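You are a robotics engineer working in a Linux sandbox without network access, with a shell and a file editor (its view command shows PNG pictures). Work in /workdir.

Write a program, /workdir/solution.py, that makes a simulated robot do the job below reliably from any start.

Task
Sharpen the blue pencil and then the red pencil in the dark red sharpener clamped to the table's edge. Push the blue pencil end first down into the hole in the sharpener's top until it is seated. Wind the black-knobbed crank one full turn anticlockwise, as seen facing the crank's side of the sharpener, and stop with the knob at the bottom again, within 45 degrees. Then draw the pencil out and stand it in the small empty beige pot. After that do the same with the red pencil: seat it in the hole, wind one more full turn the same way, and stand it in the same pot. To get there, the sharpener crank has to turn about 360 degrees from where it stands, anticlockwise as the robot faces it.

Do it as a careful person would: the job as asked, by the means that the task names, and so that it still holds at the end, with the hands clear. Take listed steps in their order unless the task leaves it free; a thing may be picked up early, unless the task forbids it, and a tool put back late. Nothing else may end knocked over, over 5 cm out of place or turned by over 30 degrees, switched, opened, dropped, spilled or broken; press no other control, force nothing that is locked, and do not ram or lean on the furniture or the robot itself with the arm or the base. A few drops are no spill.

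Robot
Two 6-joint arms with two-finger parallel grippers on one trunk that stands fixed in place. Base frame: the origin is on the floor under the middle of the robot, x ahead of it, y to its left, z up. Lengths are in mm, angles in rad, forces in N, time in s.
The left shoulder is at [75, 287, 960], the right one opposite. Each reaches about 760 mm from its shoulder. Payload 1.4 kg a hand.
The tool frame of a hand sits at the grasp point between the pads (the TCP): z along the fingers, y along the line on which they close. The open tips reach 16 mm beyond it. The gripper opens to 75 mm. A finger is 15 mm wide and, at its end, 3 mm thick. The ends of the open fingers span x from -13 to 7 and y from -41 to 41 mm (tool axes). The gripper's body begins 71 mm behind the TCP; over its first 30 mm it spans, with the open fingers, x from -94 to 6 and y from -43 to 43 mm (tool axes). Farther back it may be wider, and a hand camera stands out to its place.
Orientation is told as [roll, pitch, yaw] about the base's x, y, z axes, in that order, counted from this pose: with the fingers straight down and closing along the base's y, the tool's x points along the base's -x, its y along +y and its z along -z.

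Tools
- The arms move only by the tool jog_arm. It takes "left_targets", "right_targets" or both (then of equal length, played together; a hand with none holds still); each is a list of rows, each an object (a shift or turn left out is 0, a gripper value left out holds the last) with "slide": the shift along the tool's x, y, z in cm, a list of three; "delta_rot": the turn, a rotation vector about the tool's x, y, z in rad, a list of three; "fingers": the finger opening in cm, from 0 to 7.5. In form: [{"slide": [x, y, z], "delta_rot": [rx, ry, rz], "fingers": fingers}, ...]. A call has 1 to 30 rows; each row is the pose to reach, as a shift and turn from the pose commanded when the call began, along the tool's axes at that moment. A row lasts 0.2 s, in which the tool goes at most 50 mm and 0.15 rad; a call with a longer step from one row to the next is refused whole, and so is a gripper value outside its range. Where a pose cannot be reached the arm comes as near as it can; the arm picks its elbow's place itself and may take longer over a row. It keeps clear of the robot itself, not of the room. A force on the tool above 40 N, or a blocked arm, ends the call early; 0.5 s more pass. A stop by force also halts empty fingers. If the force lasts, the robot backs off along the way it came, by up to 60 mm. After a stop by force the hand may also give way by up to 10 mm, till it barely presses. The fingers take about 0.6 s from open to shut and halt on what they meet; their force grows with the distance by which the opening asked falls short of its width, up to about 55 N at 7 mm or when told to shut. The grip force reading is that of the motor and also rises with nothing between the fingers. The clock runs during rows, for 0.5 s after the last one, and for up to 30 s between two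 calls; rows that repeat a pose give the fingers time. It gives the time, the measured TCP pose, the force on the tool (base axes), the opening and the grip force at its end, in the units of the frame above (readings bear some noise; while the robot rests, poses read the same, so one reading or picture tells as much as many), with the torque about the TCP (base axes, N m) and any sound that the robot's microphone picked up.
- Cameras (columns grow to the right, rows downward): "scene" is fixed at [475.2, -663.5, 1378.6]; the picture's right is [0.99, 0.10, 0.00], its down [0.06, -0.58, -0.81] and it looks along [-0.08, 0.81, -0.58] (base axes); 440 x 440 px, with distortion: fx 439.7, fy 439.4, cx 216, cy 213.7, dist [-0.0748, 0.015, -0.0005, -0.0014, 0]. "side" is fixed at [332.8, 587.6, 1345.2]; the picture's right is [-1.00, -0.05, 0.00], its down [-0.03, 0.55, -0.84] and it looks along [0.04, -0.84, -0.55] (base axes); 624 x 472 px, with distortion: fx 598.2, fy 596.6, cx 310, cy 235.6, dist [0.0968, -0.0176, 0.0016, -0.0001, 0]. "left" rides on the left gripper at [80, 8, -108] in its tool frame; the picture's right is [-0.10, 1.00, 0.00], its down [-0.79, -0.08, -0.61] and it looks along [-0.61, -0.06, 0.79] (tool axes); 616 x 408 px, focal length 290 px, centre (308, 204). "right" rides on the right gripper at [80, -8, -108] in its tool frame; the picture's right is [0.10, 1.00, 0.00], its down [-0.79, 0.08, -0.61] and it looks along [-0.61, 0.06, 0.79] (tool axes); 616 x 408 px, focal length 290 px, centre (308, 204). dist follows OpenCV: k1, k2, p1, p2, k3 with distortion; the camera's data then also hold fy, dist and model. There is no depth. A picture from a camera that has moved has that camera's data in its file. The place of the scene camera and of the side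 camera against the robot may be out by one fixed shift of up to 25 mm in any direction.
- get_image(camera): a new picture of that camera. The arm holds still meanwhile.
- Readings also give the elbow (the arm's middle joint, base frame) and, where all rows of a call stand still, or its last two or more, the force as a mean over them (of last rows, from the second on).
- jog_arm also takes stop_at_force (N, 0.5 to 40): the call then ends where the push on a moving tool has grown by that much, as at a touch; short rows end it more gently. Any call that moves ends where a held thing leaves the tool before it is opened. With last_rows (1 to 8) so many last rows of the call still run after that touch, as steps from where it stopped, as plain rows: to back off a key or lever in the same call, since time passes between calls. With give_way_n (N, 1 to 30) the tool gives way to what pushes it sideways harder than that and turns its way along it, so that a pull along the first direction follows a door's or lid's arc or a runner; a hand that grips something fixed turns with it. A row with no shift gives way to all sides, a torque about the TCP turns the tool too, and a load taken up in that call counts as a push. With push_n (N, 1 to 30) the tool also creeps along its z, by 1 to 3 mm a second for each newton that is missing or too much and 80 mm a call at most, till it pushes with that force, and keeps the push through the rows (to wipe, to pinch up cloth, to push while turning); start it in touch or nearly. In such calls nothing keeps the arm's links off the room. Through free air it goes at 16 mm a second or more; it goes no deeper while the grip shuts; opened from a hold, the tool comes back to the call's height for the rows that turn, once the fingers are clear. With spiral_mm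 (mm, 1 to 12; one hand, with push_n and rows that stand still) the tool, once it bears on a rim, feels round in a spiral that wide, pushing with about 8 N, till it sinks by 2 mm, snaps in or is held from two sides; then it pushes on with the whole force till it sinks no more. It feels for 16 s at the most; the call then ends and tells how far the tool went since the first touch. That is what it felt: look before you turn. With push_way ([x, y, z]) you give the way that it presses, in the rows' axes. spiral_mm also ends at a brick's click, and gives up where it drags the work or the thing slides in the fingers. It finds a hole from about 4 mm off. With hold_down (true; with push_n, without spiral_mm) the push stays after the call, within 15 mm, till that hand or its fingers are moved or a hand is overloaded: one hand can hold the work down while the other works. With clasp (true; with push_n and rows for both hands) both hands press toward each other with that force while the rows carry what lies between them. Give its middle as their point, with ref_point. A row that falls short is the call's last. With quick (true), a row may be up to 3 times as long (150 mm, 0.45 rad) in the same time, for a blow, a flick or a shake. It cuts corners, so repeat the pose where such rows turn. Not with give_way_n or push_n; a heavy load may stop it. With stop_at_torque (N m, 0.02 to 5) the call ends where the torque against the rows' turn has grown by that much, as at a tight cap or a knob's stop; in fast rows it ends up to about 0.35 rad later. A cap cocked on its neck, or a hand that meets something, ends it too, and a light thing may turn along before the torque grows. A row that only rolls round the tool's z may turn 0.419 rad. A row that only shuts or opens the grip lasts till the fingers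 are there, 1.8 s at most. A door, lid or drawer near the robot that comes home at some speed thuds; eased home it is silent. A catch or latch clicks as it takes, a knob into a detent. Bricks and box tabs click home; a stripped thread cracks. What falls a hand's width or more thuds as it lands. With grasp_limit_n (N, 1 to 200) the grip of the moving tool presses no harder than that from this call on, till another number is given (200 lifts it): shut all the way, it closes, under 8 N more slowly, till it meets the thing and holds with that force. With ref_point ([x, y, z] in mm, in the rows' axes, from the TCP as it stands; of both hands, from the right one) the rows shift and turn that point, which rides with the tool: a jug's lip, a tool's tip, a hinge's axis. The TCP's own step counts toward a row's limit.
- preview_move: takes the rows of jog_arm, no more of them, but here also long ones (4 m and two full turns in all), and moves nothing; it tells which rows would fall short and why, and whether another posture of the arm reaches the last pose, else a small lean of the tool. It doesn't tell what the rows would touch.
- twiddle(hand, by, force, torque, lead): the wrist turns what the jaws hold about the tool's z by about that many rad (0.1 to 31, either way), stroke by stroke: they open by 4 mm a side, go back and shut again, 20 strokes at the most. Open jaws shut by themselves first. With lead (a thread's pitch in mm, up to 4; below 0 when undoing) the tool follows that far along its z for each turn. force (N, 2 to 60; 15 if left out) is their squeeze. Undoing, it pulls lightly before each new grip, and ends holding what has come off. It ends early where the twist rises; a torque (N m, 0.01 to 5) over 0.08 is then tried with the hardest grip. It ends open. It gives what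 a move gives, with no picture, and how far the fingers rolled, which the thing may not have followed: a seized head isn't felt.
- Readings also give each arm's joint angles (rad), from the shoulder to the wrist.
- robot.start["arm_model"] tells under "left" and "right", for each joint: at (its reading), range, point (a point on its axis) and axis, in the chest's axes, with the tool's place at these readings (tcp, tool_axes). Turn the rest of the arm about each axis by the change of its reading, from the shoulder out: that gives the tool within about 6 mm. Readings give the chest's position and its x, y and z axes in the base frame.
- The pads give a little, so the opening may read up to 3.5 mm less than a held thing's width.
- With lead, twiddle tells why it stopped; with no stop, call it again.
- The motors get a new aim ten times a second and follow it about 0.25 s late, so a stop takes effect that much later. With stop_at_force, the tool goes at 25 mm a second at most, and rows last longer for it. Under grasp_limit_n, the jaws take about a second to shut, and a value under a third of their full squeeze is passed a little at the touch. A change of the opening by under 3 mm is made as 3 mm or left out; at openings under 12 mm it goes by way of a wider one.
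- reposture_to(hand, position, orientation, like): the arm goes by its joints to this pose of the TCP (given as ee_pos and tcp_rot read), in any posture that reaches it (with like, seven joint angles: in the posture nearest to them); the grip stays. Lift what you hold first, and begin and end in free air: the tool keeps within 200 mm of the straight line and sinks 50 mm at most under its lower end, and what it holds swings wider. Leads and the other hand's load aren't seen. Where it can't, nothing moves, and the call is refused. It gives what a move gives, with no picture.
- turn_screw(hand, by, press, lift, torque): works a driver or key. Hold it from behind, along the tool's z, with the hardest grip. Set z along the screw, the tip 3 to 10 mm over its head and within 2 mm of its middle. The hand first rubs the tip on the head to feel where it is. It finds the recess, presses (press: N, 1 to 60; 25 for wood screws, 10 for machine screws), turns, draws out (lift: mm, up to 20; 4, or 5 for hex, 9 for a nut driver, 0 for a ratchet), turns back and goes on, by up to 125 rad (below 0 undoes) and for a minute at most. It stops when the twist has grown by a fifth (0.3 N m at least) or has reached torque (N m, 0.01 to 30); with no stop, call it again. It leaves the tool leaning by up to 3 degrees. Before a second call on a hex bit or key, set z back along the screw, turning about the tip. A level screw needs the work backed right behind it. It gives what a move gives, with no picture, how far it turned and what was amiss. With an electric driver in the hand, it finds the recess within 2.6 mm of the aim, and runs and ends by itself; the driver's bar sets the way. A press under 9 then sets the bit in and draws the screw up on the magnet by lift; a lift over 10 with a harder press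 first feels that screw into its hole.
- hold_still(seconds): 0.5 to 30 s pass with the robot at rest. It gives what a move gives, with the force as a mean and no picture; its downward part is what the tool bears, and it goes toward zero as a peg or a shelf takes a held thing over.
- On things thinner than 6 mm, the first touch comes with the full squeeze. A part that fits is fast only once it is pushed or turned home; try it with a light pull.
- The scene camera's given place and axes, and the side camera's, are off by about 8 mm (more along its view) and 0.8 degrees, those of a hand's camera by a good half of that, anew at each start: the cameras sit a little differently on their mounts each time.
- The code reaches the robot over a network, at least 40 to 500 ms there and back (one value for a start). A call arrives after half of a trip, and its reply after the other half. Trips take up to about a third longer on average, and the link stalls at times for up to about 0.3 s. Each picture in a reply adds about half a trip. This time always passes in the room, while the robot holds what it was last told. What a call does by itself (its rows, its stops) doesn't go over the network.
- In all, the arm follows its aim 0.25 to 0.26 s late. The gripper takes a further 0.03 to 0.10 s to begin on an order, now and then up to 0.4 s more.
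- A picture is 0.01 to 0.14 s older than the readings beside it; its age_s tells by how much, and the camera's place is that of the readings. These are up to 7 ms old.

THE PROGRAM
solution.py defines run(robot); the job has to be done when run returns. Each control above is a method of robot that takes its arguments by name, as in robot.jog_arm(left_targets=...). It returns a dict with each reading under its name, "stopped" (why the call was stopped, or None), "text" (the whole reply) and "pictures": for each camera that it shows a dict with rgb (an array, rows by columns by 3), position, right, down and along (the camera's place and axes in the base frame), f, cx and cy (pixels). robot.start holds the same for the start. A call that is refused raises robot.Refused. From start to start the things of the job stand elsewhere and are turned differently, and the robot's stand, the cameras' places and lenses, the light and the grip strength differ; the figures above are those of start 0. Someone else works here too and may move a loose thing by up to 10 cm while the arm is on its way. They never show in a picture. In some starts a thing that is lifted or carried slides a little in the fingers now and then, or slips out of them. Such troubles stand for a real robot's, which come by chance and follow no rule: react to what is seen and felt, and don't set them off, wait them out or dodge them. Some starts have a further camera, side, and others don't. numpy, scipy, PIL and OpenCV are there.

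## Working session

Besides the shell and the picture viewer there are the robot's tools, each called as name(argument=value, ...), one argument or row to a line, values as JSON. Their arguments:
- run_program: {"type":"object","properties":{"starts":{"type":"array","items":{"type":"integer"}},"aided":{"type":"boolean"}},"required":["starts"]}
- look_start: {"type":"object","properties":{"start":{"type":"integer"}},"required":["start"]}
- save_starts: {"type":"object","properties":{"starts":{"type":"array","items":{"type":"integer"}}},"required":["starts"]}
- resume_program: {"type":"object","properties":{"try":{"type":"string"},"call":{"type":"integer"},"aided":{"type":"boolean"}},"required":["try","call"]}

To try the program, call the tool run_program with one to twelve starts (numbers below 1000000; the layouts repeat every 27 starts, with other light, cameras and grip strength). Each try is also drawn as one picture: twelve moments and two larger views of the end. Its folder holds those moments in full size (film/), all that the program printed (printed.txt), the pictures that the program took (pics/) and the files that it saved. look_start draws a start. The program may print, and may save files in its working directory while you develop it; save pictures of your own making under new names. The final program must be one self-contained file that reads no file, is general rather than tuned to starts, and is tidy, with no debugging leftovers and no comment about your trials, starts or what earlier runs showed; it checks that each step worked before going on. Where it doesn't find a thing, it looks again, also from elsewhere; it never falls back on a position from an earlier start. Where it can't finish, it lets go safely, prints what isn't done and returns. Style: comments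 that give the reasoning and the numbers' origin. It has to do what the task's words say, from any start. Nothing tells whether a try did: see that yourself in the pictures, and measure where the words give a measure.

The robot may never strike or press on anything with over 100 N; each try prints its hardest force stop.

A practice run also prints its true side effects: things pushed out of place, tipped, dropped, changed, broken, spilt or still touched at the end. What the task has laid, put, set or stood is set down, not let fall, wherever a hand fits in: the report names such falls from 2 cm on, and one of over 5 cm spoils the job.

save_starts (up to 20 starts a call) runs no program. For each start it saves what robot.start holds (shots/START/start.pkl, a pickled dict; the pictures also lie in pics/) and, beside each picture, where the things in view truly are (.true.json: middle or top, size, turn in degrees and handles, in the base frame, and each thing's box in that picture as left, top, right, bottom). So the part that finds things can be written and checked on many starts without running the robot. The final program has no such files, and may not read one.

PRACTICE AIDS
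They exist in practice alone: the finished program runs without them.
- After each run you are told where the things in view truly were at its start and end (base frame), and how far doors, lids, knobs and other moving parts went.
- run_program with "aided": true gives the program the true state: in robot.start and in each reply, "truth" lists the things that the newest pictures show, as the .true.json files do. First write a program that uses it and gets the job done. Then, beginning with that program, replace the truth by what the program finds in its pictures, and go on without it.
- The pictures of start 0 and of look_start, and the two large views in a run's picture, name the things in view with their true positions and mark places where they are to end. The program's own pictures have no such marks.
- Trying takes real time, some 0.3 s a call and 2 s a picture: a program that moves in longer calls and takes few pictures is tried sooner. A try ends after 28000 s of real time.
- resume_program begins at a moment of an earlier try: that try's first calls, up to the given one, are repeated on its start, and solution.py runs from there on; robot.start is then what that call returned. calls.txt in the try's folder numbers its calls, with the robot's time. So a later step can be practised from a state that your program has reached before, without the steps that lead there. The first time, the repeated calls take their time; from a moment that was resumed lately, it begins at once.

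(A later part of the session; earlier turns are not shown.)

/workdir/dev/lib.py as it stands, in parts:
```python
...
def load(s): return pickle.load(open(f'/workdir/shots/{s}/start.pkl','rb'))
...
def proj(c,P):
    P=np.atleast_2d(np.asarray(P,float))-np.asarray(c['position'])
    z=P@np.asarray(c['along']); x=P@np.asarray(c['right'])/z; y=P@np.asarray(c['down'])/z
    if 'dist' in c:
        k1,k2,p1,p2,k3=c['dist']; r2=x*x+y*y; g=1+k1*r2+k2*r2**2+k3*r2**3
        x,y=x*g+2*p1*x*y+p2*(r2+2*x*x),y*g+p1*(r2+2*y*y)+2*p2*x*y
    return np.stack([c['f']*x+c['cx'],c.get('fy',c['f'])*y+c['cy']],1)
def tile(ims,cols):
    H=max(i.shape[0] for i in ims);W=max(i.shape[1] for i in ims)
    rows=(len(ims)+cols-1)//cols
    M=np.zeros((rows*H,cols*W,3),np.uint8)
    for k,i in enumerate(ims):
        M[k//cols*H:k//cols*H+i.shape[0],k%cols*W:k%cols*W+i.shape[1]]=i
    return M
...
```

```bash
cd /workdir; cat > dev/base.py <<'E'
import numpy as np, pickle, cv2, time
from scipy.spatial.transform import Rotation as Rot
np.set_printoptions(precision=2,suppress=True,linewidth=170)
R0=np.diag([-1.,1,-1]); UP=np.array([0,0,1.])
def rpy2R(r): return Rot.from_euler('xyz',r).as_matrix()@R0
def R2rpy(R): return Rot.from_matrix(R@R0.T).as_euler('xyz')
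def rv(R): return Rot.from_matrix(R).as_rotvec()
def toolR(z,x):
    z=np.array(z,float);z/=np.linalg.norm(z);x=np.array(x,float);x-=z*(x@z);x/=np.linalg.norm(x)
    return np.stack([x,np.cross(z,x),z],1)
def hv(deg): return np.array([np.cos(np.radians(deg)),np.sin(np.radians(deg)),0])
def pitched(head,pitch):
    p=np.radians(pitch);h=hv(head)
    return toolR(np.sin(p)*h-np.cos(p)*UP,-np.cos(p)*h-np.sin(p)*UP)
class Bot:
    def __init__(s,robot):
        s.r=robot; s.last=robot.start; s.log=[('start',{},robot.start)]; s.th={}; s.upd(robot.start)
    def upd(s,res):
        for t in res.get('truth',[]) or []:
            n=t['name']
            s.th[n]=t
        s.truth=res.get('truth')
    def call(s,name,**kw):
        res=getattr(s.r,name)(**kw)
        if 'left_ee_pos' in res: s.last=res
        s.log.append((name,kw,res)); s.upd(res)
        return res
    def pose(s,h): return np.array(s.last[h+'_ee_pos']),rpy2R(s.last[h+'_tcp_rot'])
    def F(s,h): return np.array(s.last[h+'_wrist_force'])
    def rows(s,h,p,R,fingers=None,step=35,rstep=0.12):
        p0,Rm=s.pose(h)
        d=Rm.T@(np.array(p,float)-p0); w=rv(Rm.T@R)
        n=int(max(1,np.ceil(np.linalg.norm(d)/step),np.ceil(np.linalg.norm(w)/rstep)))
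        rows=[dict(slide=list(d*k/n/10),delta_rot=list(w*k/n)) for k in range(1,n+1)]
        if fingers is not None:
            for r in rows: r['fingers']=fingers/10
        return rows
    def go(s,h,p,R,fingers=None,step=35,rstep=0.12,hold=0,**kw):
        rows=s.rows(h,p,R,fingers,step,rstep)
        rows=rows+[rows[-1]]*hold
        res=s.call('jog_arm',**{h+'_targets':rows},**kw)
        pm,Rm=s.pose(h)
        print(f"go {h} t={res['clock']} err",pm-p,np.degrees(rv(Rm@R.T)),'F',s.F(h),'w',res[h+'_grip_width'],res[h+'_grasp_force'],res['stopped'])
        return res
    def grip(s,h,w,n=1,**kw):
        res=s.call('jog_arm',**{h+'_targets':[dict(fingers=w/10)]*n},**kw)
        print('grip',h,w,res[h+'_grip_width'],res[h+'_grasp_force'],s.pose(h)[0],s.F(h),res['stopped']); return res
    def pic(s,c): return s.call('get_image',camera=c)
    def save(s,n='log.pkl'): pickle.dump(s.log,open(n,'wb'))
CAM={'left':np.array([80,8,-108.]),'right':np.array([80,-8,-108.])}
def viewpose(h,target,head,pitch,dist):
    R=pitched(head,pitch); al=R@np.array([-0.61,0.06*(1 if h=='right' else -1),0.79])
    c=np.array(target,float)-al*dist
    return c-R@CAM[h],R
E
cat > dev/e1.py <<'E'
def run(robot):
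    b=Bot(robot)
    H=np.array(b.th['sharpener hole']['top'])
    try:
        r=b.go('right',b.pose('right')[0]+[0,-100,0],pitched(0,0))
        print(r['text']); print(r.keys(), r['pictures'].keys())
        for head,pitch,dist in[(0,0,300),(-40,0,300),(-40,0,230),(-60,20,230),(0,20,230),(-20,35,200),(-70,35,200)]:
            p,R=viewpose('left',H+[0,0,30],head,pitch,dist)
            b.go('left',p,R); b.go('left',p,R); r=b.pic('left')
        print(r['text'],r.keys())
        b.go('left',[250,250,1020],pitched(0,0))
        for head,pitch,dist in[(0,0,300),(40,0,300),(40,0,230),(60,20,230),(0,20,230),(20,35,200),(70,35,200)]:
            p,R=viewpose('right',H+[0,0,30],head,pitch,dist)
            b.go('right',p,R); b.go('right',p,R); b.pic('right')
        p,R=b.pose('right')
        for d in([1,0,0],[1,0,0],[1,0,0],[1,0,0],[-1,0,0],[-1,0,0],[-1,0,0],[-1,0,0],[-1,0,0],[0,1,0],[0,1,0],[0,1,0],[0,1,0],[0,0,1],[0,0,1],[0,0,1],[0,0,-1],[0,0,-1],[0,0,-1]):
            p0,Rm=b.pose('right')
            b.call('jog_arm',right_targets=[dict(slide=list(Rm.T@np.array(d)*0.2))])
            print(d,b.pose('right')[0]-p0,b.F('right'))
        b.grip('right',0); b.pic('right')
    finally: b.save()
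E
cat dev/base.py dev/e1.py > solution.py
```

```text
(no output)
```

run_program(
  starts=[0],
  aided=true,
)

```text
start 0: the program ran to its end; ended at 79 s after 65 calls; force stops 0; side effects: none; picture: runs/003_start0/film.png
truly, at the start (base frame, mm): new colour pencil middle [449.0, -34.0, 753.0], turned -146.0 degrees; sharpener hole top [530.0, 25.0, 812.0], turned 180.0 degrees; sharpener crank middle [474.0, 25.0, 780.0], turned to 0.0 degrees (shut -7200.0, open 7200.0); brush pot middle [675.0, -122.0, 790.0], turned -64.0 degrees; new colour pencil middle [394.0, -133.0, 753.0], turned -59.0 degrees; ink pad lid middle [400.0, -300.0, 760.0], turned to 180.0 degrees (shut 0.0, open 180.0); shavings drawer middle [530.0, 19.0, 763.0], slid to 0.0 (shut 0.0, open 50.0); ink pad middle [475.0, -300.0, 756.0], turned 180.0 degrees; glue pump middle [620.0, -294.0, 916.0], slid to -0.0 (shut 0.0, open 13.0)
truly, at the end (base frame, mm): new colour pencil middle [449.0, -34.0, 753.0], turned -146.0 degrees; sharpener hole top [530.0, 25.0, 812.0], turned 180.0 degrees; sharpener crank middle [474.0, 25.0, 780.0], turned to 0.0 degrees (shut -7200.0, open 7200.0); brush pot middle [675.0, -122.0, 790.0], turned -64.0 degrees; new colour pencil middle [394.0, -133.0, 753.0], turned -59.0 degrees; shavings drawer middle [530.0, 19.0, 763.0], slid to 0.0 (shut 0.0, open 50.0); glue pump bottle middle [620.0, -280.0, 817.0], turned 0.0 degrees; ink pad middle [475.0, -300.0, 756.0], turned 180.0 degrees; glue pump middle [620.0, -294.0, 916.0], slid to -0.0 (shut 0.0, open 13.0); ink pad lid middle [400.0, -300.0, 760.0], turned to 180.0 degrees (shut 0.0, open 180.0); craft dryer middle [830.0, -130.0, 777.0], turned 180.0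 degrees; dryer switch middle [855.0, -130.0, 808.0], slid to 0.0 (shut 0.0, open 9.0)
truly, parts that move: sharpener crank turns from -7200 (shut) to 7200 (open) degrees: 0 at the start, 0 to 0 on the way, 0 at the end; ink pad lid turns from 0 (shut) to 180 (open) degrees: 180 at the start, 180 to 180 on the way, 180 at the end; shavings drawer slides from 0 (shut) to 50 (open) mm: 0 at the start, 0 to 0 on the way, 0 at the end; glue pump slides from 0 (shut) to 13 (open) mm: -0 at the start, -0 to -0 on the way, -0 at the end; dryer switch slides from 0 (shut) to 9 (open) mm: 0 at the start, 0 to 0 on the way, 0 at the end
 [-8.2  1.7  0.3] w 74.9 0.0 None
go left t=26.4 err [0.62 0.15 0.03] [ 0.02 -0.09 -0.01] F [-4.5  1.6 -0.4] w 74.9 0.1 None
taken dict_keys(['stopped', 'text', 'taken', 'truth', 'pictures'])
go left t=30.4 err [ 1.  -0.4 -5.9] [-0.1   1.2  -1.03] F [ 2.4 -1.   0.7] w 74.9 0.0 None
go right t=32.5 err [-64.4 -83.5  19.3] [ 0.29 -0.69  0.12] F [-4.2 -4.4 -3.5] w 74.9 0.0 None
go right t=33.6 err [-59.7 -78.   15.4] [ 0.29 -0.57  0.17] F [-9.2 -6.1 -4.6] w 74.9 0.1 None
go right t=35.2 err [-84.63 -12.43  12.4 ] [  0.74  -0.77 -37.25] F [-8.  -6.8 -4.9] w 74.9 0.0 None
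go right t=36.3 err [-81.73 -12.03  11.9 ] [  1.    -0.91 -35.41] F [-5.1 -3.3 -2.2] w 74.9 0.1 None
go right t=38.1 err [-96.24 -36.9   52.  ] [  0.99  -0.88 -29.51] F [-1.8 -1.9 -0.9] w 74.9 0.1 None
go right t=39.2 err [-89.54 -34.8   46.3 ] [  1.42  -1.03 -26.81] F [-5.  -2.8 -2.4] w 74.9 0.1 None
go right t=42.3 err [1.31 7.1  0.77] [ 0.01 -0.32  0.18] F [-5.1 -2.8  0.2] w 74.9 0.1 None
go right t=43.4 err [-2.59 -1.   -9.23] [-0.61  0.91  0.39] F [10.8  6.5  1.3] w 74.9 0.1 None
go right t=47.0 err [ 3.87 -1.3  10.97] [ 1.23 -0.8  -0.06] F [-9.  -7.4 -2.3] w 74.9 0.1 None
go right t=48.1 err [-0.53  0.5   0.37] [-0.    0.23  0.06] F [-4.2 -4.6  0.7] w 74.9 0.0 None
go right t=50.3 err [ -3.09  -1.17 -12.27] [-1.16  0.97 -0.12] F [ 5.9  5.5 -0.5] w 74.9 0.1 None
go right t=51.4 err [-0.69 -0.87 -1.57] [-0.34  0.24 -0.05] F [ 4.4  3.8 -2. ] w 74.9 0.0 None
go right t=54.4 err [ 1.12  3.55 13.53] [ 0.7  -1.29  0.12] F [-8.  -3.3 -0.8] w 74.9 0.0 None
go right t=55.6 err [1.22 0.15 1.93] [ 0.38 -0.14 -0.1 ] F [1.8 2.6 0.4] w 74.9 0.1 None
[1, 0, 0] [ 1.3 -0.8 -1.7] [-5.9 -2.5 -0.1]
[1, 0, 0] [ 2.6  0.3 -0.9] [-6.2 -2.2  0.5]
[1, 0, 0] [ 2.1 -0.7 -0.3] [-6.5 -1.3 -0.5]
[1, 0, 0] [1.6 0.5 1.1] [-5.3 -1.7  0. ]
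[-1, 0, 0] [0.  0.2 0.2] [0.1 0.8 1.8]
[-1, 0, 0] [-2.1 -0.5 -2.5] [3.6 1.2 0.5]
[-1, 0, 0] [-3.3 -1.1 -4.4] [2.9 2.3 0.2]
[-1, 0, 0] [-2.9 -0.5 -3.2] [ 4.6  1.9 -0.4]
[-1, 0, 0] [-3.  -0.4 -1.8] [10.7  3.  -1.1]
[0, 1, 0] [-0.2  0.  -0.4] [ 2.   1.1 -1.1]
[0, 1, 0] [-0.3  0.3  0.3] [ 1.9  0.2 -1.1]
[0, 1, 0] [-1.7  2.7  0.1] [ 0.4 -0.2 -1.6]
[0, 1, 0] [0.9 2.1 1.4] [-2.3 -1.7 -2.2]
[0, 0, 1] [0.2 0.3 1. ] [-1.4 -0.9 -1.6]
[0, 0, 1] [0.5 0.2 1.1] [-0.6 -1.9 -2. ]
[0, 0, 1] [0.6 0.7 1.5] [-1.3 -0.7 -2. ]
[0, 0, -1] [0.3 0.8 0.8] [ 4.2  0.  -1.1]
[0, 0, -1] [ 0.  -0.1 -0.3] [0.  0.5 0.8]
[0, 0, -1] [0.1 0.2 0.2] [ 2.  -0.1 -0.4]
grip right 0 0.0 38.6 [510.1 -31.3 853. ] [2.2 0.  0.5] None
```

```bash
cd /workdir; ls runs/003_start0 runs/003_start0/*/ | head -80; head -c 4500 runs/003_start0/printed.txt; head -20 runs/003_start0/calls.txt | cut -c1-200
```

```text
runs/003_start0:
calls.txt
film
film.png
log.pkl
pics
printed.txt
solution.py

runs/003_start0/film/:
00_0s.png
01_6s.png
02_19s.png
03_25s.png
04_30s.png
05_36s.png
06_48s.png
07_54s.png
08_59s.png
09_65s.png
10_76s.png
11_79s.png

runs/003_start0/pics/:
000_left.json
000_left.png
000_right.json
000_right.png
000_scene.json
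000_scene.png
000_side.json
000_side.png
004_left.json
004_left.png
008_left.json
008_left.png
011_left.json
011_left.png
015_left.json
015_left.png
019_left.json
019_left.png
022_left.json
022_left.png
026_left.json
026_left.png
031_right.json
031_right.png
035_right.json
035_right.png
038_right.json
038_right.png
042_right.json
042_right.png
046_right.json
046_right.png
049_right.json
049_right.png
053_right.json
053_right.png
078_right.json
078_right.png
go right t=1.4 err [0.8 0.5 0.6] [-0.11 -0.4  -0.11] F [3.2 2.4 2.3] w 74.9 0.2 None
clock: 1.4
left_ee_pos: [249.8, 108.5, 1021.1]
left_tcp_rot: [-0.007, 0.002, -0.007]
left_wrist_force: [-0.2, 0.5, -1.0]
left_wrist_torque: [-0.02, -0.01, -0.01]
left_grip_width: 74.9
left_grasp_force: 0.1
left_joint angles: [0.684, 0.122, 0.0, 1.531, 1.485, 1.564, 0.677]
left_elbow: [100.9, 267.1, 1222.0]
right_ee_pos: [251.8, -209.6, 1021.9]
right_tcp_rot: [-0.002, -0.007, -0.002]
right_wrist_force: [3.2, 2.4, 2.3]
right_wrist_torque: [-0.03, -0.03, -0.08]
right_grip_width: 74.9
right_grasp_force: 0.2
right_joint angles: [0.368, -0.068, 0.0, 1.723, 1.48, 1.574, 0.37]
right_elbow: [61.9, -299.1, 1223.0]
right joints allow a turn about the tool's z of: [1.745, -2.618]
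chest position: [0.0, -0.0, 960.2]
chest axes: [[1.0, 0.0, 0.0], [0.0, 1.0, 0.0], [0.0, 0.0, 1.0]]
dict_keys(['stopped', 'text', 'clock', 'left_ee_pos', 'left_tcp_rot', 'left_wrist_force', 'left_wrist_torque', 'left_grip_width', 'left_grasp_force', 'left_joint angles', 'left_elbow', 'right_ee_pos', 'right_tcp_rot', 'right_wrist_force', 'right_wrist_torque', 'right_grip_width', 'right_grasp_force', 'right_joint angles', 'right_elbow', "right joints allow a turn about the tool's z of", 'chest position', 'chest axes', 'truth', 'pictures']) dict_keys([])
go left t=3.3 err [-61.4  26.1  16.1] [-0.69 -0.63  0.05] F [-5.7  3.8 -2.5] w 74.9 0.0 None
go left t=4.4 err [-56.8  24.5  14. ] [-0.69 -0.63  0.05] F [-6.9  3.7 -2.4] w 74.9 0.0 None
go left t=6.1 err [-82.23 -35.27  11.5 ] [-0.91 -0.39 36.9 ] F [-9.6  5.5 -4.3] w 74.9 0.1 None
go left t=7.2 err [-76.03 -32.97  10.  ] [-1.14 -0.59 33.8 ] F [ 1.1 -0.2  1.1] w 74.9 0.0 None
go left t=9.1 err [-87.34  -0.5   50.5 ] [-1.16 -0.78 26.99] F [ 1.7 -1.6  1.6] w 74.9 0.1 None
go left t=10.2 err [-80.54  -0.7   45.6 ] [-1.21 -0.93 24.69] F [-5.3  3.9 -2.8] w 74.9 0.0 None
go left t=13.4 err [ 3.51  0.3  -2.83] [0.55 0.32 0.18] F [-1.  -0.4  0.6] w 74.9 0.1 None
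go left t=14.5 err [-1.49  1.2  -6.93] [0.16 0.65 0.07] F [ 7.  -3.2  0.3] w 74.9 0.0 None
go left t=17.8 err [0.87 1.   7.57] [-0.76 -1.02 -0.74] F [-5.3  4.6 -1.6] w 74.9 0.1 None
go left t=18.8 err [ 0.17 -0.1   2.67] [-0.27 -0.11  0.02] F [-2.6  2.3 -0.2] w 74.9 0.0 None
go left t=21.1 err [-2.69 -0.23 -8.47] [1.11 0.99 0.78] F [ 5.  -4.5 -0.4] w 74.9 0.1 None
go left t=22.2 err [-0.39  0.57 -0.07] [-0.29  0.04 -0.19] F [ 6.1 -5.4 -0.2] w 74.9 0.0 None
go left t=25.2 err [ 2.02 -0.65  8.03] [-0.34 -1.11 -0.04] F [-8.2  1.7  0.3] w 74.9 0.0 None
go left t=26.4 err [0.62 0.15 0.03] [ 0.02 -0.09 -0.01] F [-4.5  1.6 -0.4] w 74.9 0.1 None
taken dict_keys(['stopped', 'text', 'taken', 'truth', 'pictures'])
go left t=30.4 err [ 1.  -0.4 -5.9] [-0.1   1.2  -1.03] F [ 2.4 -1.   0.7] w 74.9 0.0 None
go right t=32.5 err [-64.4 -83.5  19.3] [ 0.29 -0.69  0.12] F [-4.2 -4.4 -3.5] w 74.9 0.0 None
go right t=33.6 err [-59.7 -78.   15.4] [ 0.29 -0.57  0.17] F [-9.2 -6.1 -4.6] w 74.9 0.1 None
go right t=35.2 err [-84.63 -12.43  12.4 ] [  0.74  -0.77 -37.25] F [-8.  -6.8 -4.9] w 74.9 0.0 None
go right t=36.3 err [-81.73 -12.03  11.9 ] [  1.    -0.91 -35.41] F [-5.1 -3.3 -2.2] w 74.9 0.1 None
go right t=38.1 err [-96.24 -36.9   52.  ] [  0.99  -0.88 -29.51] F [-1.8 -1.9 -0.9] w 74.9 0.1 None
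go right t=39.2 err [-89.54 -34.8   46.3 ] [  1.42  -1.03 -26.81] F [-5.  -2.8 -2.4] w 74.9 0.1 None
go right t=42.3 err [1.31 7.1  0.77] [ 0.01 -0.32  0.18] F [-5.1 -2.8  0.2] w 74.9 0.1 None
go right t=43.4 err [-2.59 -1.   -9.23] [-0.61  0.91  0.39] F [10.8  6.5  1.3] w 74.9 0.1 None
go right t=47.0 err [ 3.87 -1.3  10.97] [ 1.23 -0.8  -0.06] F [-9.  -7.4 -2.3] w 74.9 0.1 None
go right t=48.1 err [-0.53  0.5   0.37] [-0.    0.23  0.06] F [-4.2 -4.6  0.7] w 74.9 0.0 None
go right t=50.3 err [ -3.09  -1.17 -12.27] [-1.16  0.97 -0.12] F [ 5.9  5.5 -0.5] w 74.9 0.1 None
go right t=51.4 err [-0.69 -0.87 -1.57] [-0.34  0.24 -0.05] F [ 4.4  3.8 -2. ] w 74.9 0.0 None
go right t=54.4 err [ 1.12  3.55 13.53] [ 0.7  -1.29  0.12] F [-8.  -3.3 -0.8] w 74.9 0.0 None
go right t=55.6 err [1.22 0.15 1.93] [ 0.38 -0.14 -0.1 ] F [1.8 2.6 0.4] w 74.9 0.1 None
[1, 0, 0] [ 1.3 -0.8 -1.7] [-5.9 -2.5 -0.1]
[1, 0, 0] [ 2.6  0.3 -0.9] [-6.2 -2.2  0.5]
[1, 0, 0] [ 2.1 -0.7 -0.3] [-6.5 -1.3 -0.5]
[1, 0, 0] [1.6 0.5 1.1] [-5.3 -1.7  0. ]
[-1, 0, 0] [0.  0.2 0.2] [0.1 0.8 1.8]
[-1, 0, 0] [-2.1 -0.5 -2.5] [3.6 1.2 0.5]
[-1, 0, 0] [-3.3 -1.1 -4.4] [2.9 2.3 0.2]
[-1, 0, 0] [-2.9 -0.5 -3.2] [ 4.6  1.9 -0.4]
[-1, 0, 0] [-3.  -0.4 -1.81 1.4 s jog_arm
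2 3.3 s jog_arm
3 4.4 s jog_arm
4 4.8 s get_image
5 6.1 s jog_arm
6 7.2 s jog_arm
7 7.6 s get_image
8 9.1 s jog_arm
9 10.2 s jog_arm
10 10.5 s get_image
11 13.4 s jog_arm
12 14.5 s jog_arm
13 14.9 s get_image
14 17.8 s jog_arm
15 18.8 s jog_arm
16 19.2 s get_image
17 21.1 s jog_arm
18 22.2 s jog_arm
19 22.6 s get_image
20 25.2 s jog_arm
```

View /workdir/runs/003_start0/film.png

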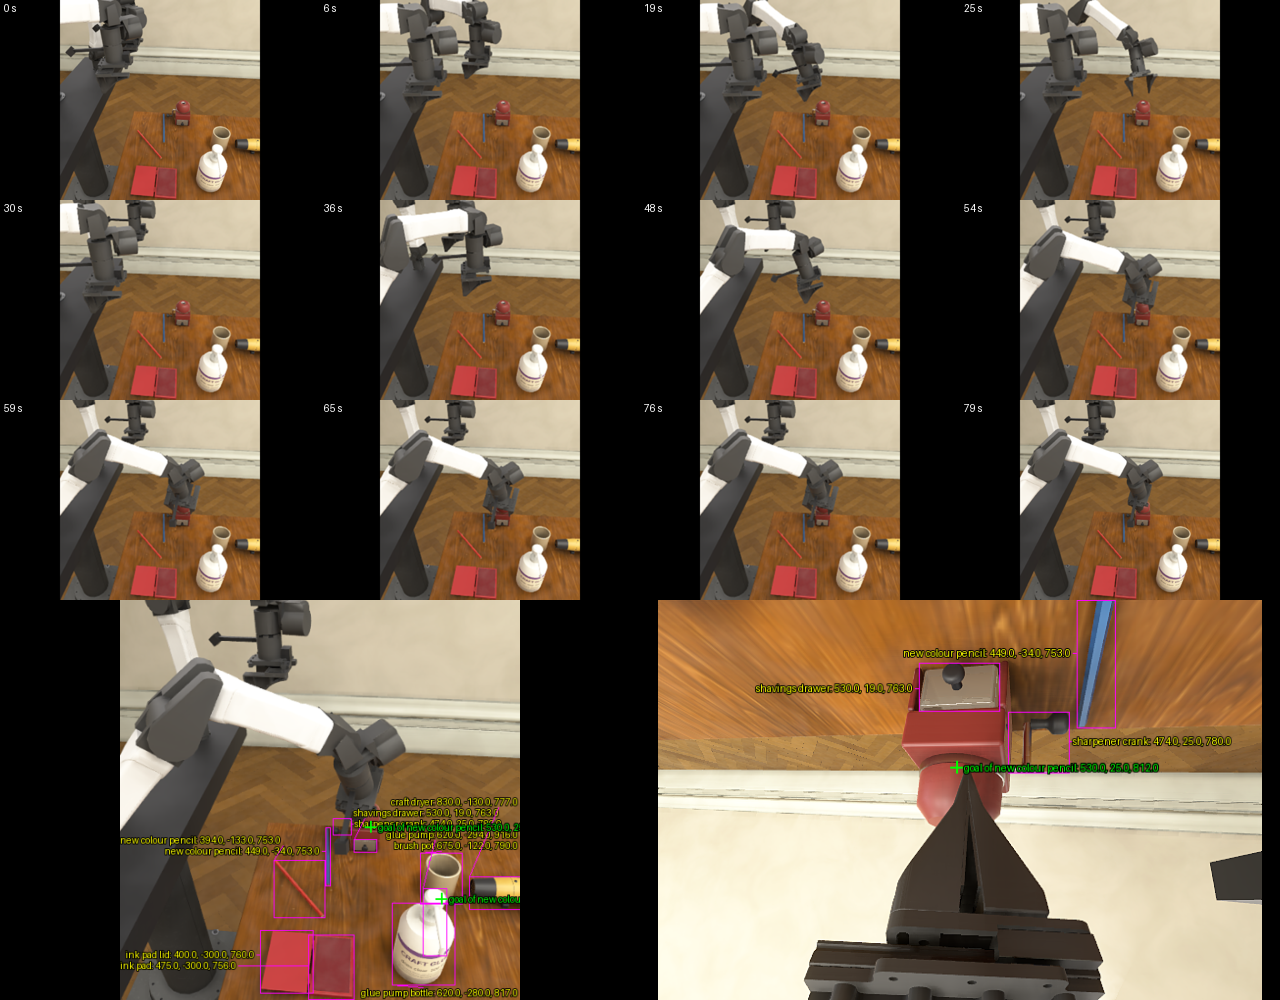

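```bash
cd /workdir/dev; cat > v.py <<'E'
import sys,glob,cv2
from lib import *
run=sys.argv[1]; pat=sys.argv[2].split(','); cols=int(sys.argv[3]); k=float(sys.argv[4]) if len(sys.argv)>4 else 1
fs=[]
for p in pat: fs+=sorted(glob.glob(f'/workdir/runs/{run}*/{p}.png'))
ims=[]
for f in fs:
    im=cv2.imread(f); im=cv2.resize(im,None,fx=k,fy=k,interpolation=cv2.INTER_AREA if k<1 else cv2.INTER_CUBIC)
    cv2.putText(im,f.split('/')[-3][:3]+' '+f.split('/')[-1][:-4],(5,18),0,0.55,(0,255,255),2); ims.append(im)
cv2.imwrite('/workdir/dev/v.png',tile(ims,cols))
E
python3 v.py 003 "pics/004*,pics/015*,pics/019*,pics/022*,pics/026*,pics/031*,pics/042*,pics/046*,pics/049*" 3
```

```text
(no output)
```

View /workdir/dev/v.png

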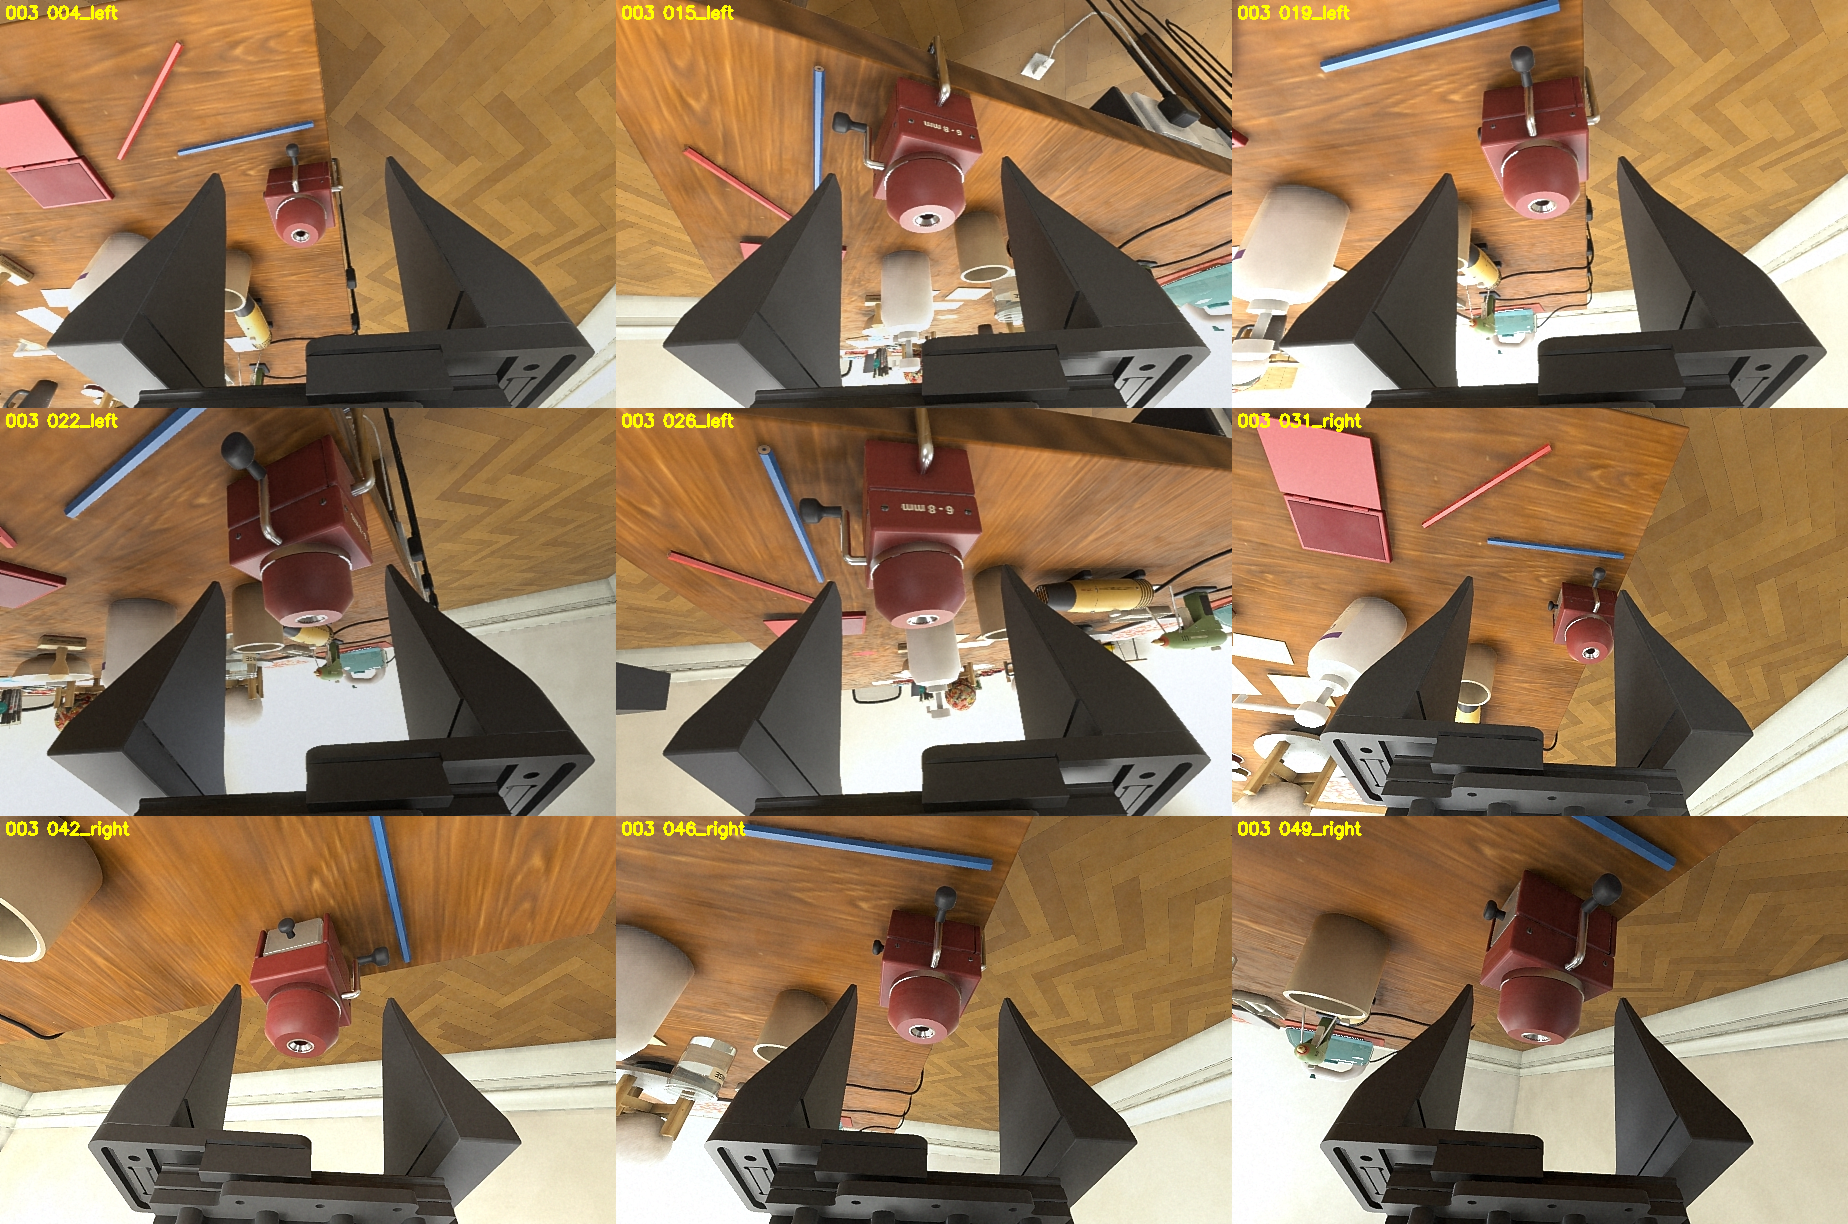

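```bash
cd /workdir/dev; cat > ortho.py <<'E'
from lib import *
import sys
def camR(c): return np.stack([c['right'],c['down'],c['along']],1)
def ortho(c,x0,x1,y0,y1,res=0.5,z=750,img=None):
    xs=np.arange(x0,x1,res);ys=np.arange(y0,y1,res)
    X,Y=np.meshgrid(xs,ys,indexing='ij')
    P=np.stack([X.ravel(),Y.ravel(),np.full(X.size,z)],1)
    uv=proj(c,P).astype(np.float32)
    dep=(P-c['position'])@np.asarray(c['along']); uv[dep<10]=-100
    uv=uv.reshape(X.shape+(2,))
    return cv2.remap(c['rgb'] if img is None else img,uv[...,0],uv[...,1],cv2.INTER_CUBIC)
def runpics(run):
    log=pickle.load(open(glob.glob(f'/workdir/runs/{run}*/log.pkl')[0],'rb'))
    out=[];last=None
    for i,(n,kw,r) in enumerate(log):
        if 'left_ee_pos' in r: last=r
        for k,c in r.get('pictures',{}).items(): out.append((i,k,c,last,r.get('truth')))
    return log,out
if __name__=='__main__':
    log,P=runpics('003')
    ims=[ortho(c,280,720,-330,90,1.0)[:,:,::-1] for i,k,c,l,t in P][:12]
    cv2.imwrite('v.png',tile(ims,4))
    print([(i,k) for i,k,*_ in P])
    print(P[5][4])
E
python3 ortho.py
```

```text
[(0, 'scene'), (0, 'right'), (0, 'left'), (0, 'side'), (4, 'left'), (7, 'left'), (10, 'left'), (13, 'left'), (16, 'left'), (19, 'left'), (22, 'left'), (26, 'right'), (29, 'right'), (32, 'right'), (35, 'right'), (38, 'right'), (41, 'right'), (44, 'right'), (65, 'right')]
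[{'name': 'new colour pencil', 'centre': [449.0, -34.0, 753.0], 'size': [7.0, 8.0, 175.0], 'yaw': -146.0, 'tilt': 90, 'foot_top_z': [750.0, 757.0]}, {'name': 'sharpener hole', 'top': [530.0, 25.0, 812.0], 'size': [11.0, 11.0], 'yaw': 180.0}, {'name': 'sharpener crank', 'centre': [474.0, 25.0, 780.0], 'handles': [[462.0, 25.0, 772.0]], 'moves': 'turns', 'axis': [-1.0, 0.0, 0.0], 'pivot': [497.0, 25.0, 808.0], 'now': 0.0, 'shut_open': [-7200.0, 7200.0]}, {'name': 'brush pot', 'centre': [675.0, -122.0, 790.0], 'size': [66.0, 66.0, 80.0], 'yaw': -64.0, 'tilt': 0, 'foot_top_z': [750.0, 830.0]}, {'name': 'new colour pencil', 'centre': [394.0, -133.0, 753.0], 'size': [7.0, 8.0, 175.0], 'yaw': -59.0, 'tilt': 90, 'foot_top_z': [750.0, 757.0]}, {'name': 'shavings drawer', 'centre': [530.0, 19.0, 763.0], 'handles': [[530.0, -25.0, 768.0]], 'moves': 'slides', 'axis': [0.0, -1.0, 0.0], 'now': 0.0, 'shut_open': [0.0, 50.0]}, {'name': 'ink pad lid', 'centre': [400.0, -300.0, 760.0], 'handles': [[364.0, -300.0, 760.0]], 'moves': 'turns', 'axis': [0.0, -1.0, 0.0], 'pivot': [438.0, -300.0, 762.0], 'now': 180.0, 'shut_open': [0.0, 180.0]}, {'name': 'ink pad', 'centre': [475.0, -300.0, 756.0], 'size': [70.0, 110.0, 12.0], 'yaw': 180.0, 'tilt': 0, 'foot_top_z': [750.0, 762.0]}, {'name': 'glue pump', 'centre': [620.0, -294.0, 916.0], 'handles': [[620.0, -280.0, 927.0]], 'moves': 'slides', 'axis': [0.0, 0.0, -1.0], 'now': -0.0, 'shut_open': [0.0, 13.0]}, {'name': 'sponge', 'centre': [420.0, -500.0, 766.0], 'corners': [[441.0, -550.0, 753.0], [457.0, -461.0, 753.0], [398.0, -451.0, 767.0], [383.0, -539.0, 779.0]], 'top_z': 782.0}, {'name': 'glue pump bottle', 'centre': [620.0, -280.0, 817.0], 'size': [86.0, 86.0, 134.0], 'yaw': 0.0, 'tilt': 0, 'foot_top_z': [750.0, 884.0]}]
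```

View /workdir/dev/v.png

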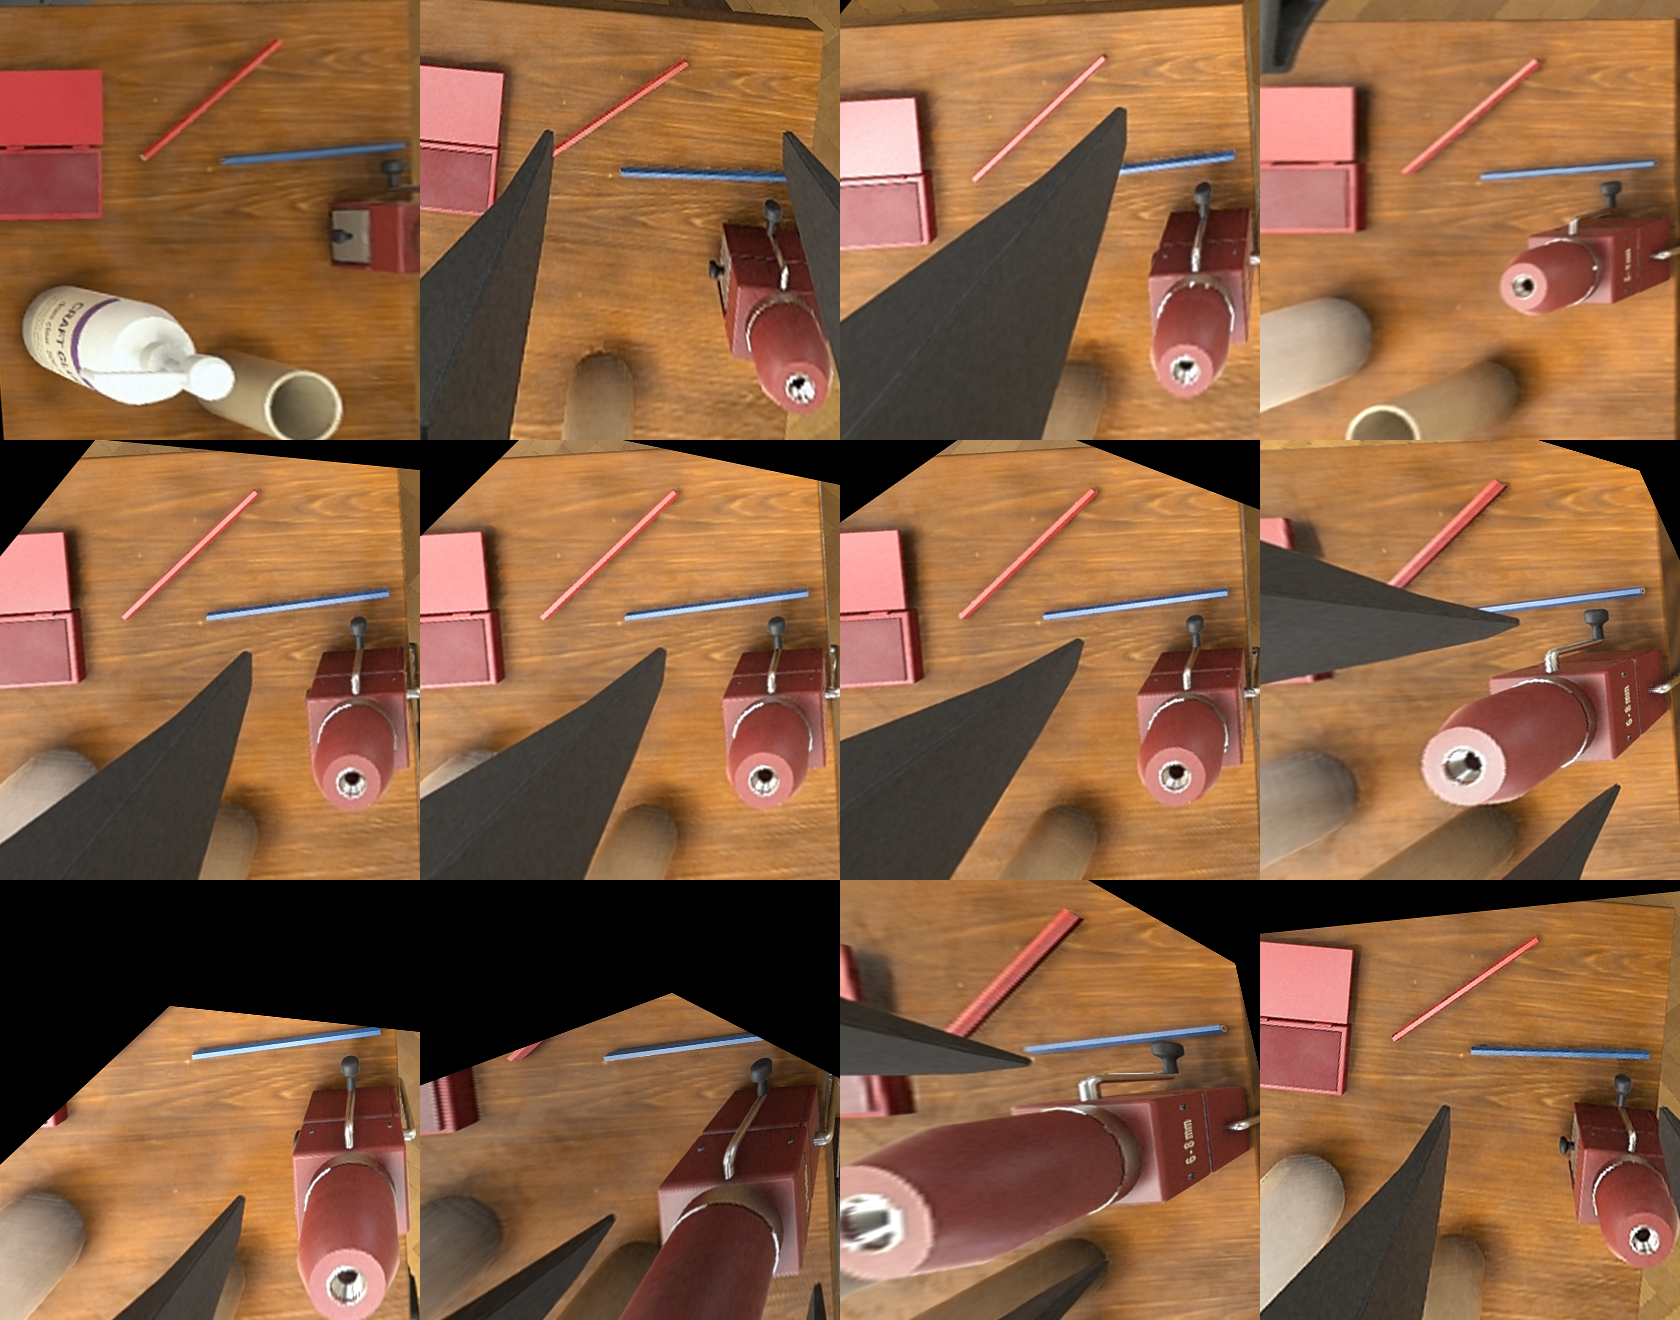

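```bash
cd /workdir/dev; cat > ba.py <<'E'
from ortho import *
from kin import *
from scipy.optimize import least_squares
import itertools
np.set_printoptions(precision=2,suppress=True,linewidth=170)
def woodmask(rgb):
    f=cv2.GaussianBlur(rgb.astype(np.float32),(0,0),1.0)+1
    r,g,b=f[...,0],f[...,1],f[...,2]
    hue=(g-b)/(r-b+1e-3); sat=(r-b)/r
    return ((hue>0.27)&(hue<0.8)&(sat>0.33)&(r>35)).astype(np.uint8)
def unproj(c,uv,z=750):
    uv=np.asarray(uv,float)
    x=(uv[:,0]-c['cx'])/c['f'];y=(uv[:,1]-c['cy'])/c.get('fy',c['f'])
    if 'dist' in c:
        K=np.array([[c['f'],0,c['cx']],[0,c['fy'],c['cy']],[0,0,1]])
        x,y=cv2.undistortPoints(uv.reshape(-1,1,2),K,np.array(c['dist'])).reshape(-1,2).T
    d=np.stack([x,y,np.ones_like(x)],1)@camR(c).T
    return c['position']+d*((z-c['position'][2])/d[:,2])[:,None]
def setpose(c,p,R):
    c=dict(c);c['position']=p;c['right'],c['down'],c['along']=R.T;return c
def prep(c,H,res=0.8):
    box=(H[0]-215,H[0]+330,H[1]-480,H[1]+32)
    g=np.log(c['rgb'][...,:2].astype(np.float32).mean(2)+8)
    m=cv2.erode(woodmask(c['rgb']),np.ones((5,5),np.uint8),borderValue=0).astype(np.float32)
    o=ortho(c,*box,res,img=g);m=(ortho(c,*box,res,img=m)>0.9).astype(np.float32)
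    xs=np.arange(box[0],box[1],res);ys=np.arange(box[2],box[3],res)
    dist=np.sqrt((xs[:,None]-c['position'][0])**2+(ys[None]-c['position'][1])**2+(c['position'][2]-750)**2)
    m*=(dist**2/(c['position'][2]-750)/c['f']<3.5)
    G=lambda a,s:cv2.GaussianBlur(a,(0,0),s)
    lo=G(o*m,7)/(G(m,7)+1e-4); hi=G((o-lo)*m,0.9)
    sd=np.sqrt(G(hi*hi*m,20)/(G(m,20)+1e-4))+0.004
    return hi/sd*m,m,box,res
def px2w(uv,box,res): return np.stack([box[0]+uv[:,1]*res,box[2]+uv[:,0]*res,np.full(len(uv),750.)],1)
sift=cv2.SIFT_create(contrastThreshold=0.02,edgeThreshold=20)
def feats(c,H):
    o,m,box,res=prep(c,H)
    im=np.clip(128+45*o,0,255).astype(np.uint8)
    kp,de=sift.detectAndCompute(im,cv2.erode(m,np.ones((7,7))).astype(np.uint8))
    W=px2w(np.array([k.pt for k in kp]).reshape(-1,2),box,res)
    return W,de
def siftmatch(A,B):
    if A[1] is None or B[1] is None or len(B[1])<2: return None
    ms=cv2.BFMatcher().knnMatch(A[1],B[1],k=2)
    g=np.array([(a.queryIdx,a.trainIdx) for a,b in ms if a.distance<0.85*b.distance]).reshape(-1,2)
    g=g[np.linalg.norm(A[0][g[:,0]]-B[0][g[:,1]],axis=1)<90]
    if len(g)<12: return None
    Hm,inl=cv2.findHomography(A[0][g[:,0],:2],B[0][g[:,1],:2],cv2.USAC_ACCURATE,2.0)
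    if Hm is None or inl.sum()<12: return None
    g=g[inl.ravel()>0]
    return A[0][g[:,0]],B[0][g[:,1]]
if __name__=='__main__':
    log,P=runpics('003'); H=np.array([530,25])
    F=[feats(c,H) for i,k,c,l,t in P]
    print([len(f[0]) for f in F])
    N=np.zeros((len(P),len(P)),int)
    for a,b in itertools.combinations(range(len(P)),2):
        m=siftmatch(F[a],F[b]); N[a,b]=N[b,a]=0 if m is None else len(m[0])
    print(N)
    cv2.imwrite('v.png',tile([np.repeat(np.clip(128+45*prep(P[i][2],H)[0],0,255).astype(np.uint8)[...,None],3,2) for i in(1,4,8)],3))
E
python3 ba.py
```

```text
[3040, 3629, 1585, 2941, 2981, 2979, 3295, 1810, 2027, 1096, 1608, 4911, 4876, 4733, 2886, 2615, 2015, 1789, 1728]
[[  0  84  52 127 116  98  97  92  70  40  47  96  88  93  83  68  20  40  33]
 [ 84   0 107  66 136 122 120 110  75  41  56 177 154 111  56  65  14  19  22]
 [ 52 107   0  89 152 127 119  69  21  16  45 103  83  59  50  15   0  19  22]
 [127  66  89   0 146 150 140 115  77  45  73 109 112 107  95  70  18  71  55]
 [116 136 152 146   0 388 295 178 117  79 104 191 177 162 106  85  28  50  67]
 [ 98 122 127 150 388   0 333 163 122  79 111 212 168 161 102  84  27  49  46]
 [ 97 120 119 140 295 333   0 172 102  83 116 155 176 162 102  77  36  87  64]
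 [ 92 110  69 115 178 163 172   0  50  56 195 109 103 103  94  50  12  61  62]
 [ 70  75  21  77 117 122 102  50   0 124   0  81  80  95  33 125  37  14  13]
 [ 40  41  16  45  79  79  83  56 124   0  27  39  57  59  27  83  21   0  12]
 [ 47  56  45  73 104 111 116 195   0  27   0  80  65  73  83  13  19  58  57]
 [ 96 177 103 109 191 212 155 109  81  39  80   0 292 201  91 109  39  65  53]
 [ 88 154  83 112 177 168 176 103  80  57  65 292   0 241 100 109  37  65  50]
 [ 93 111  59 107 162 161 162 103  95  59  73 201 241   0 107 111  37  82  72]
 [ 83  56  50  95 106 102 102  94  33  27  83  91 100 107   0  49  41 185 181]
 [ 68  65  15  70  85  84  77  50 125  83  13 109 109 111  49   0  54  28  30]
 [ 20  14   0  18  28  27  36  12  37  21  19  39  37  37  41  54   0  31  28]
 [ 40  19  19  71  50  49  87  61  14   0  58  65  65  82 185  28  31   0 216]
 [ 33  22  22  55  67  46  64  62  13  12  57  53  50  72 181  30  28 216   0]]
```

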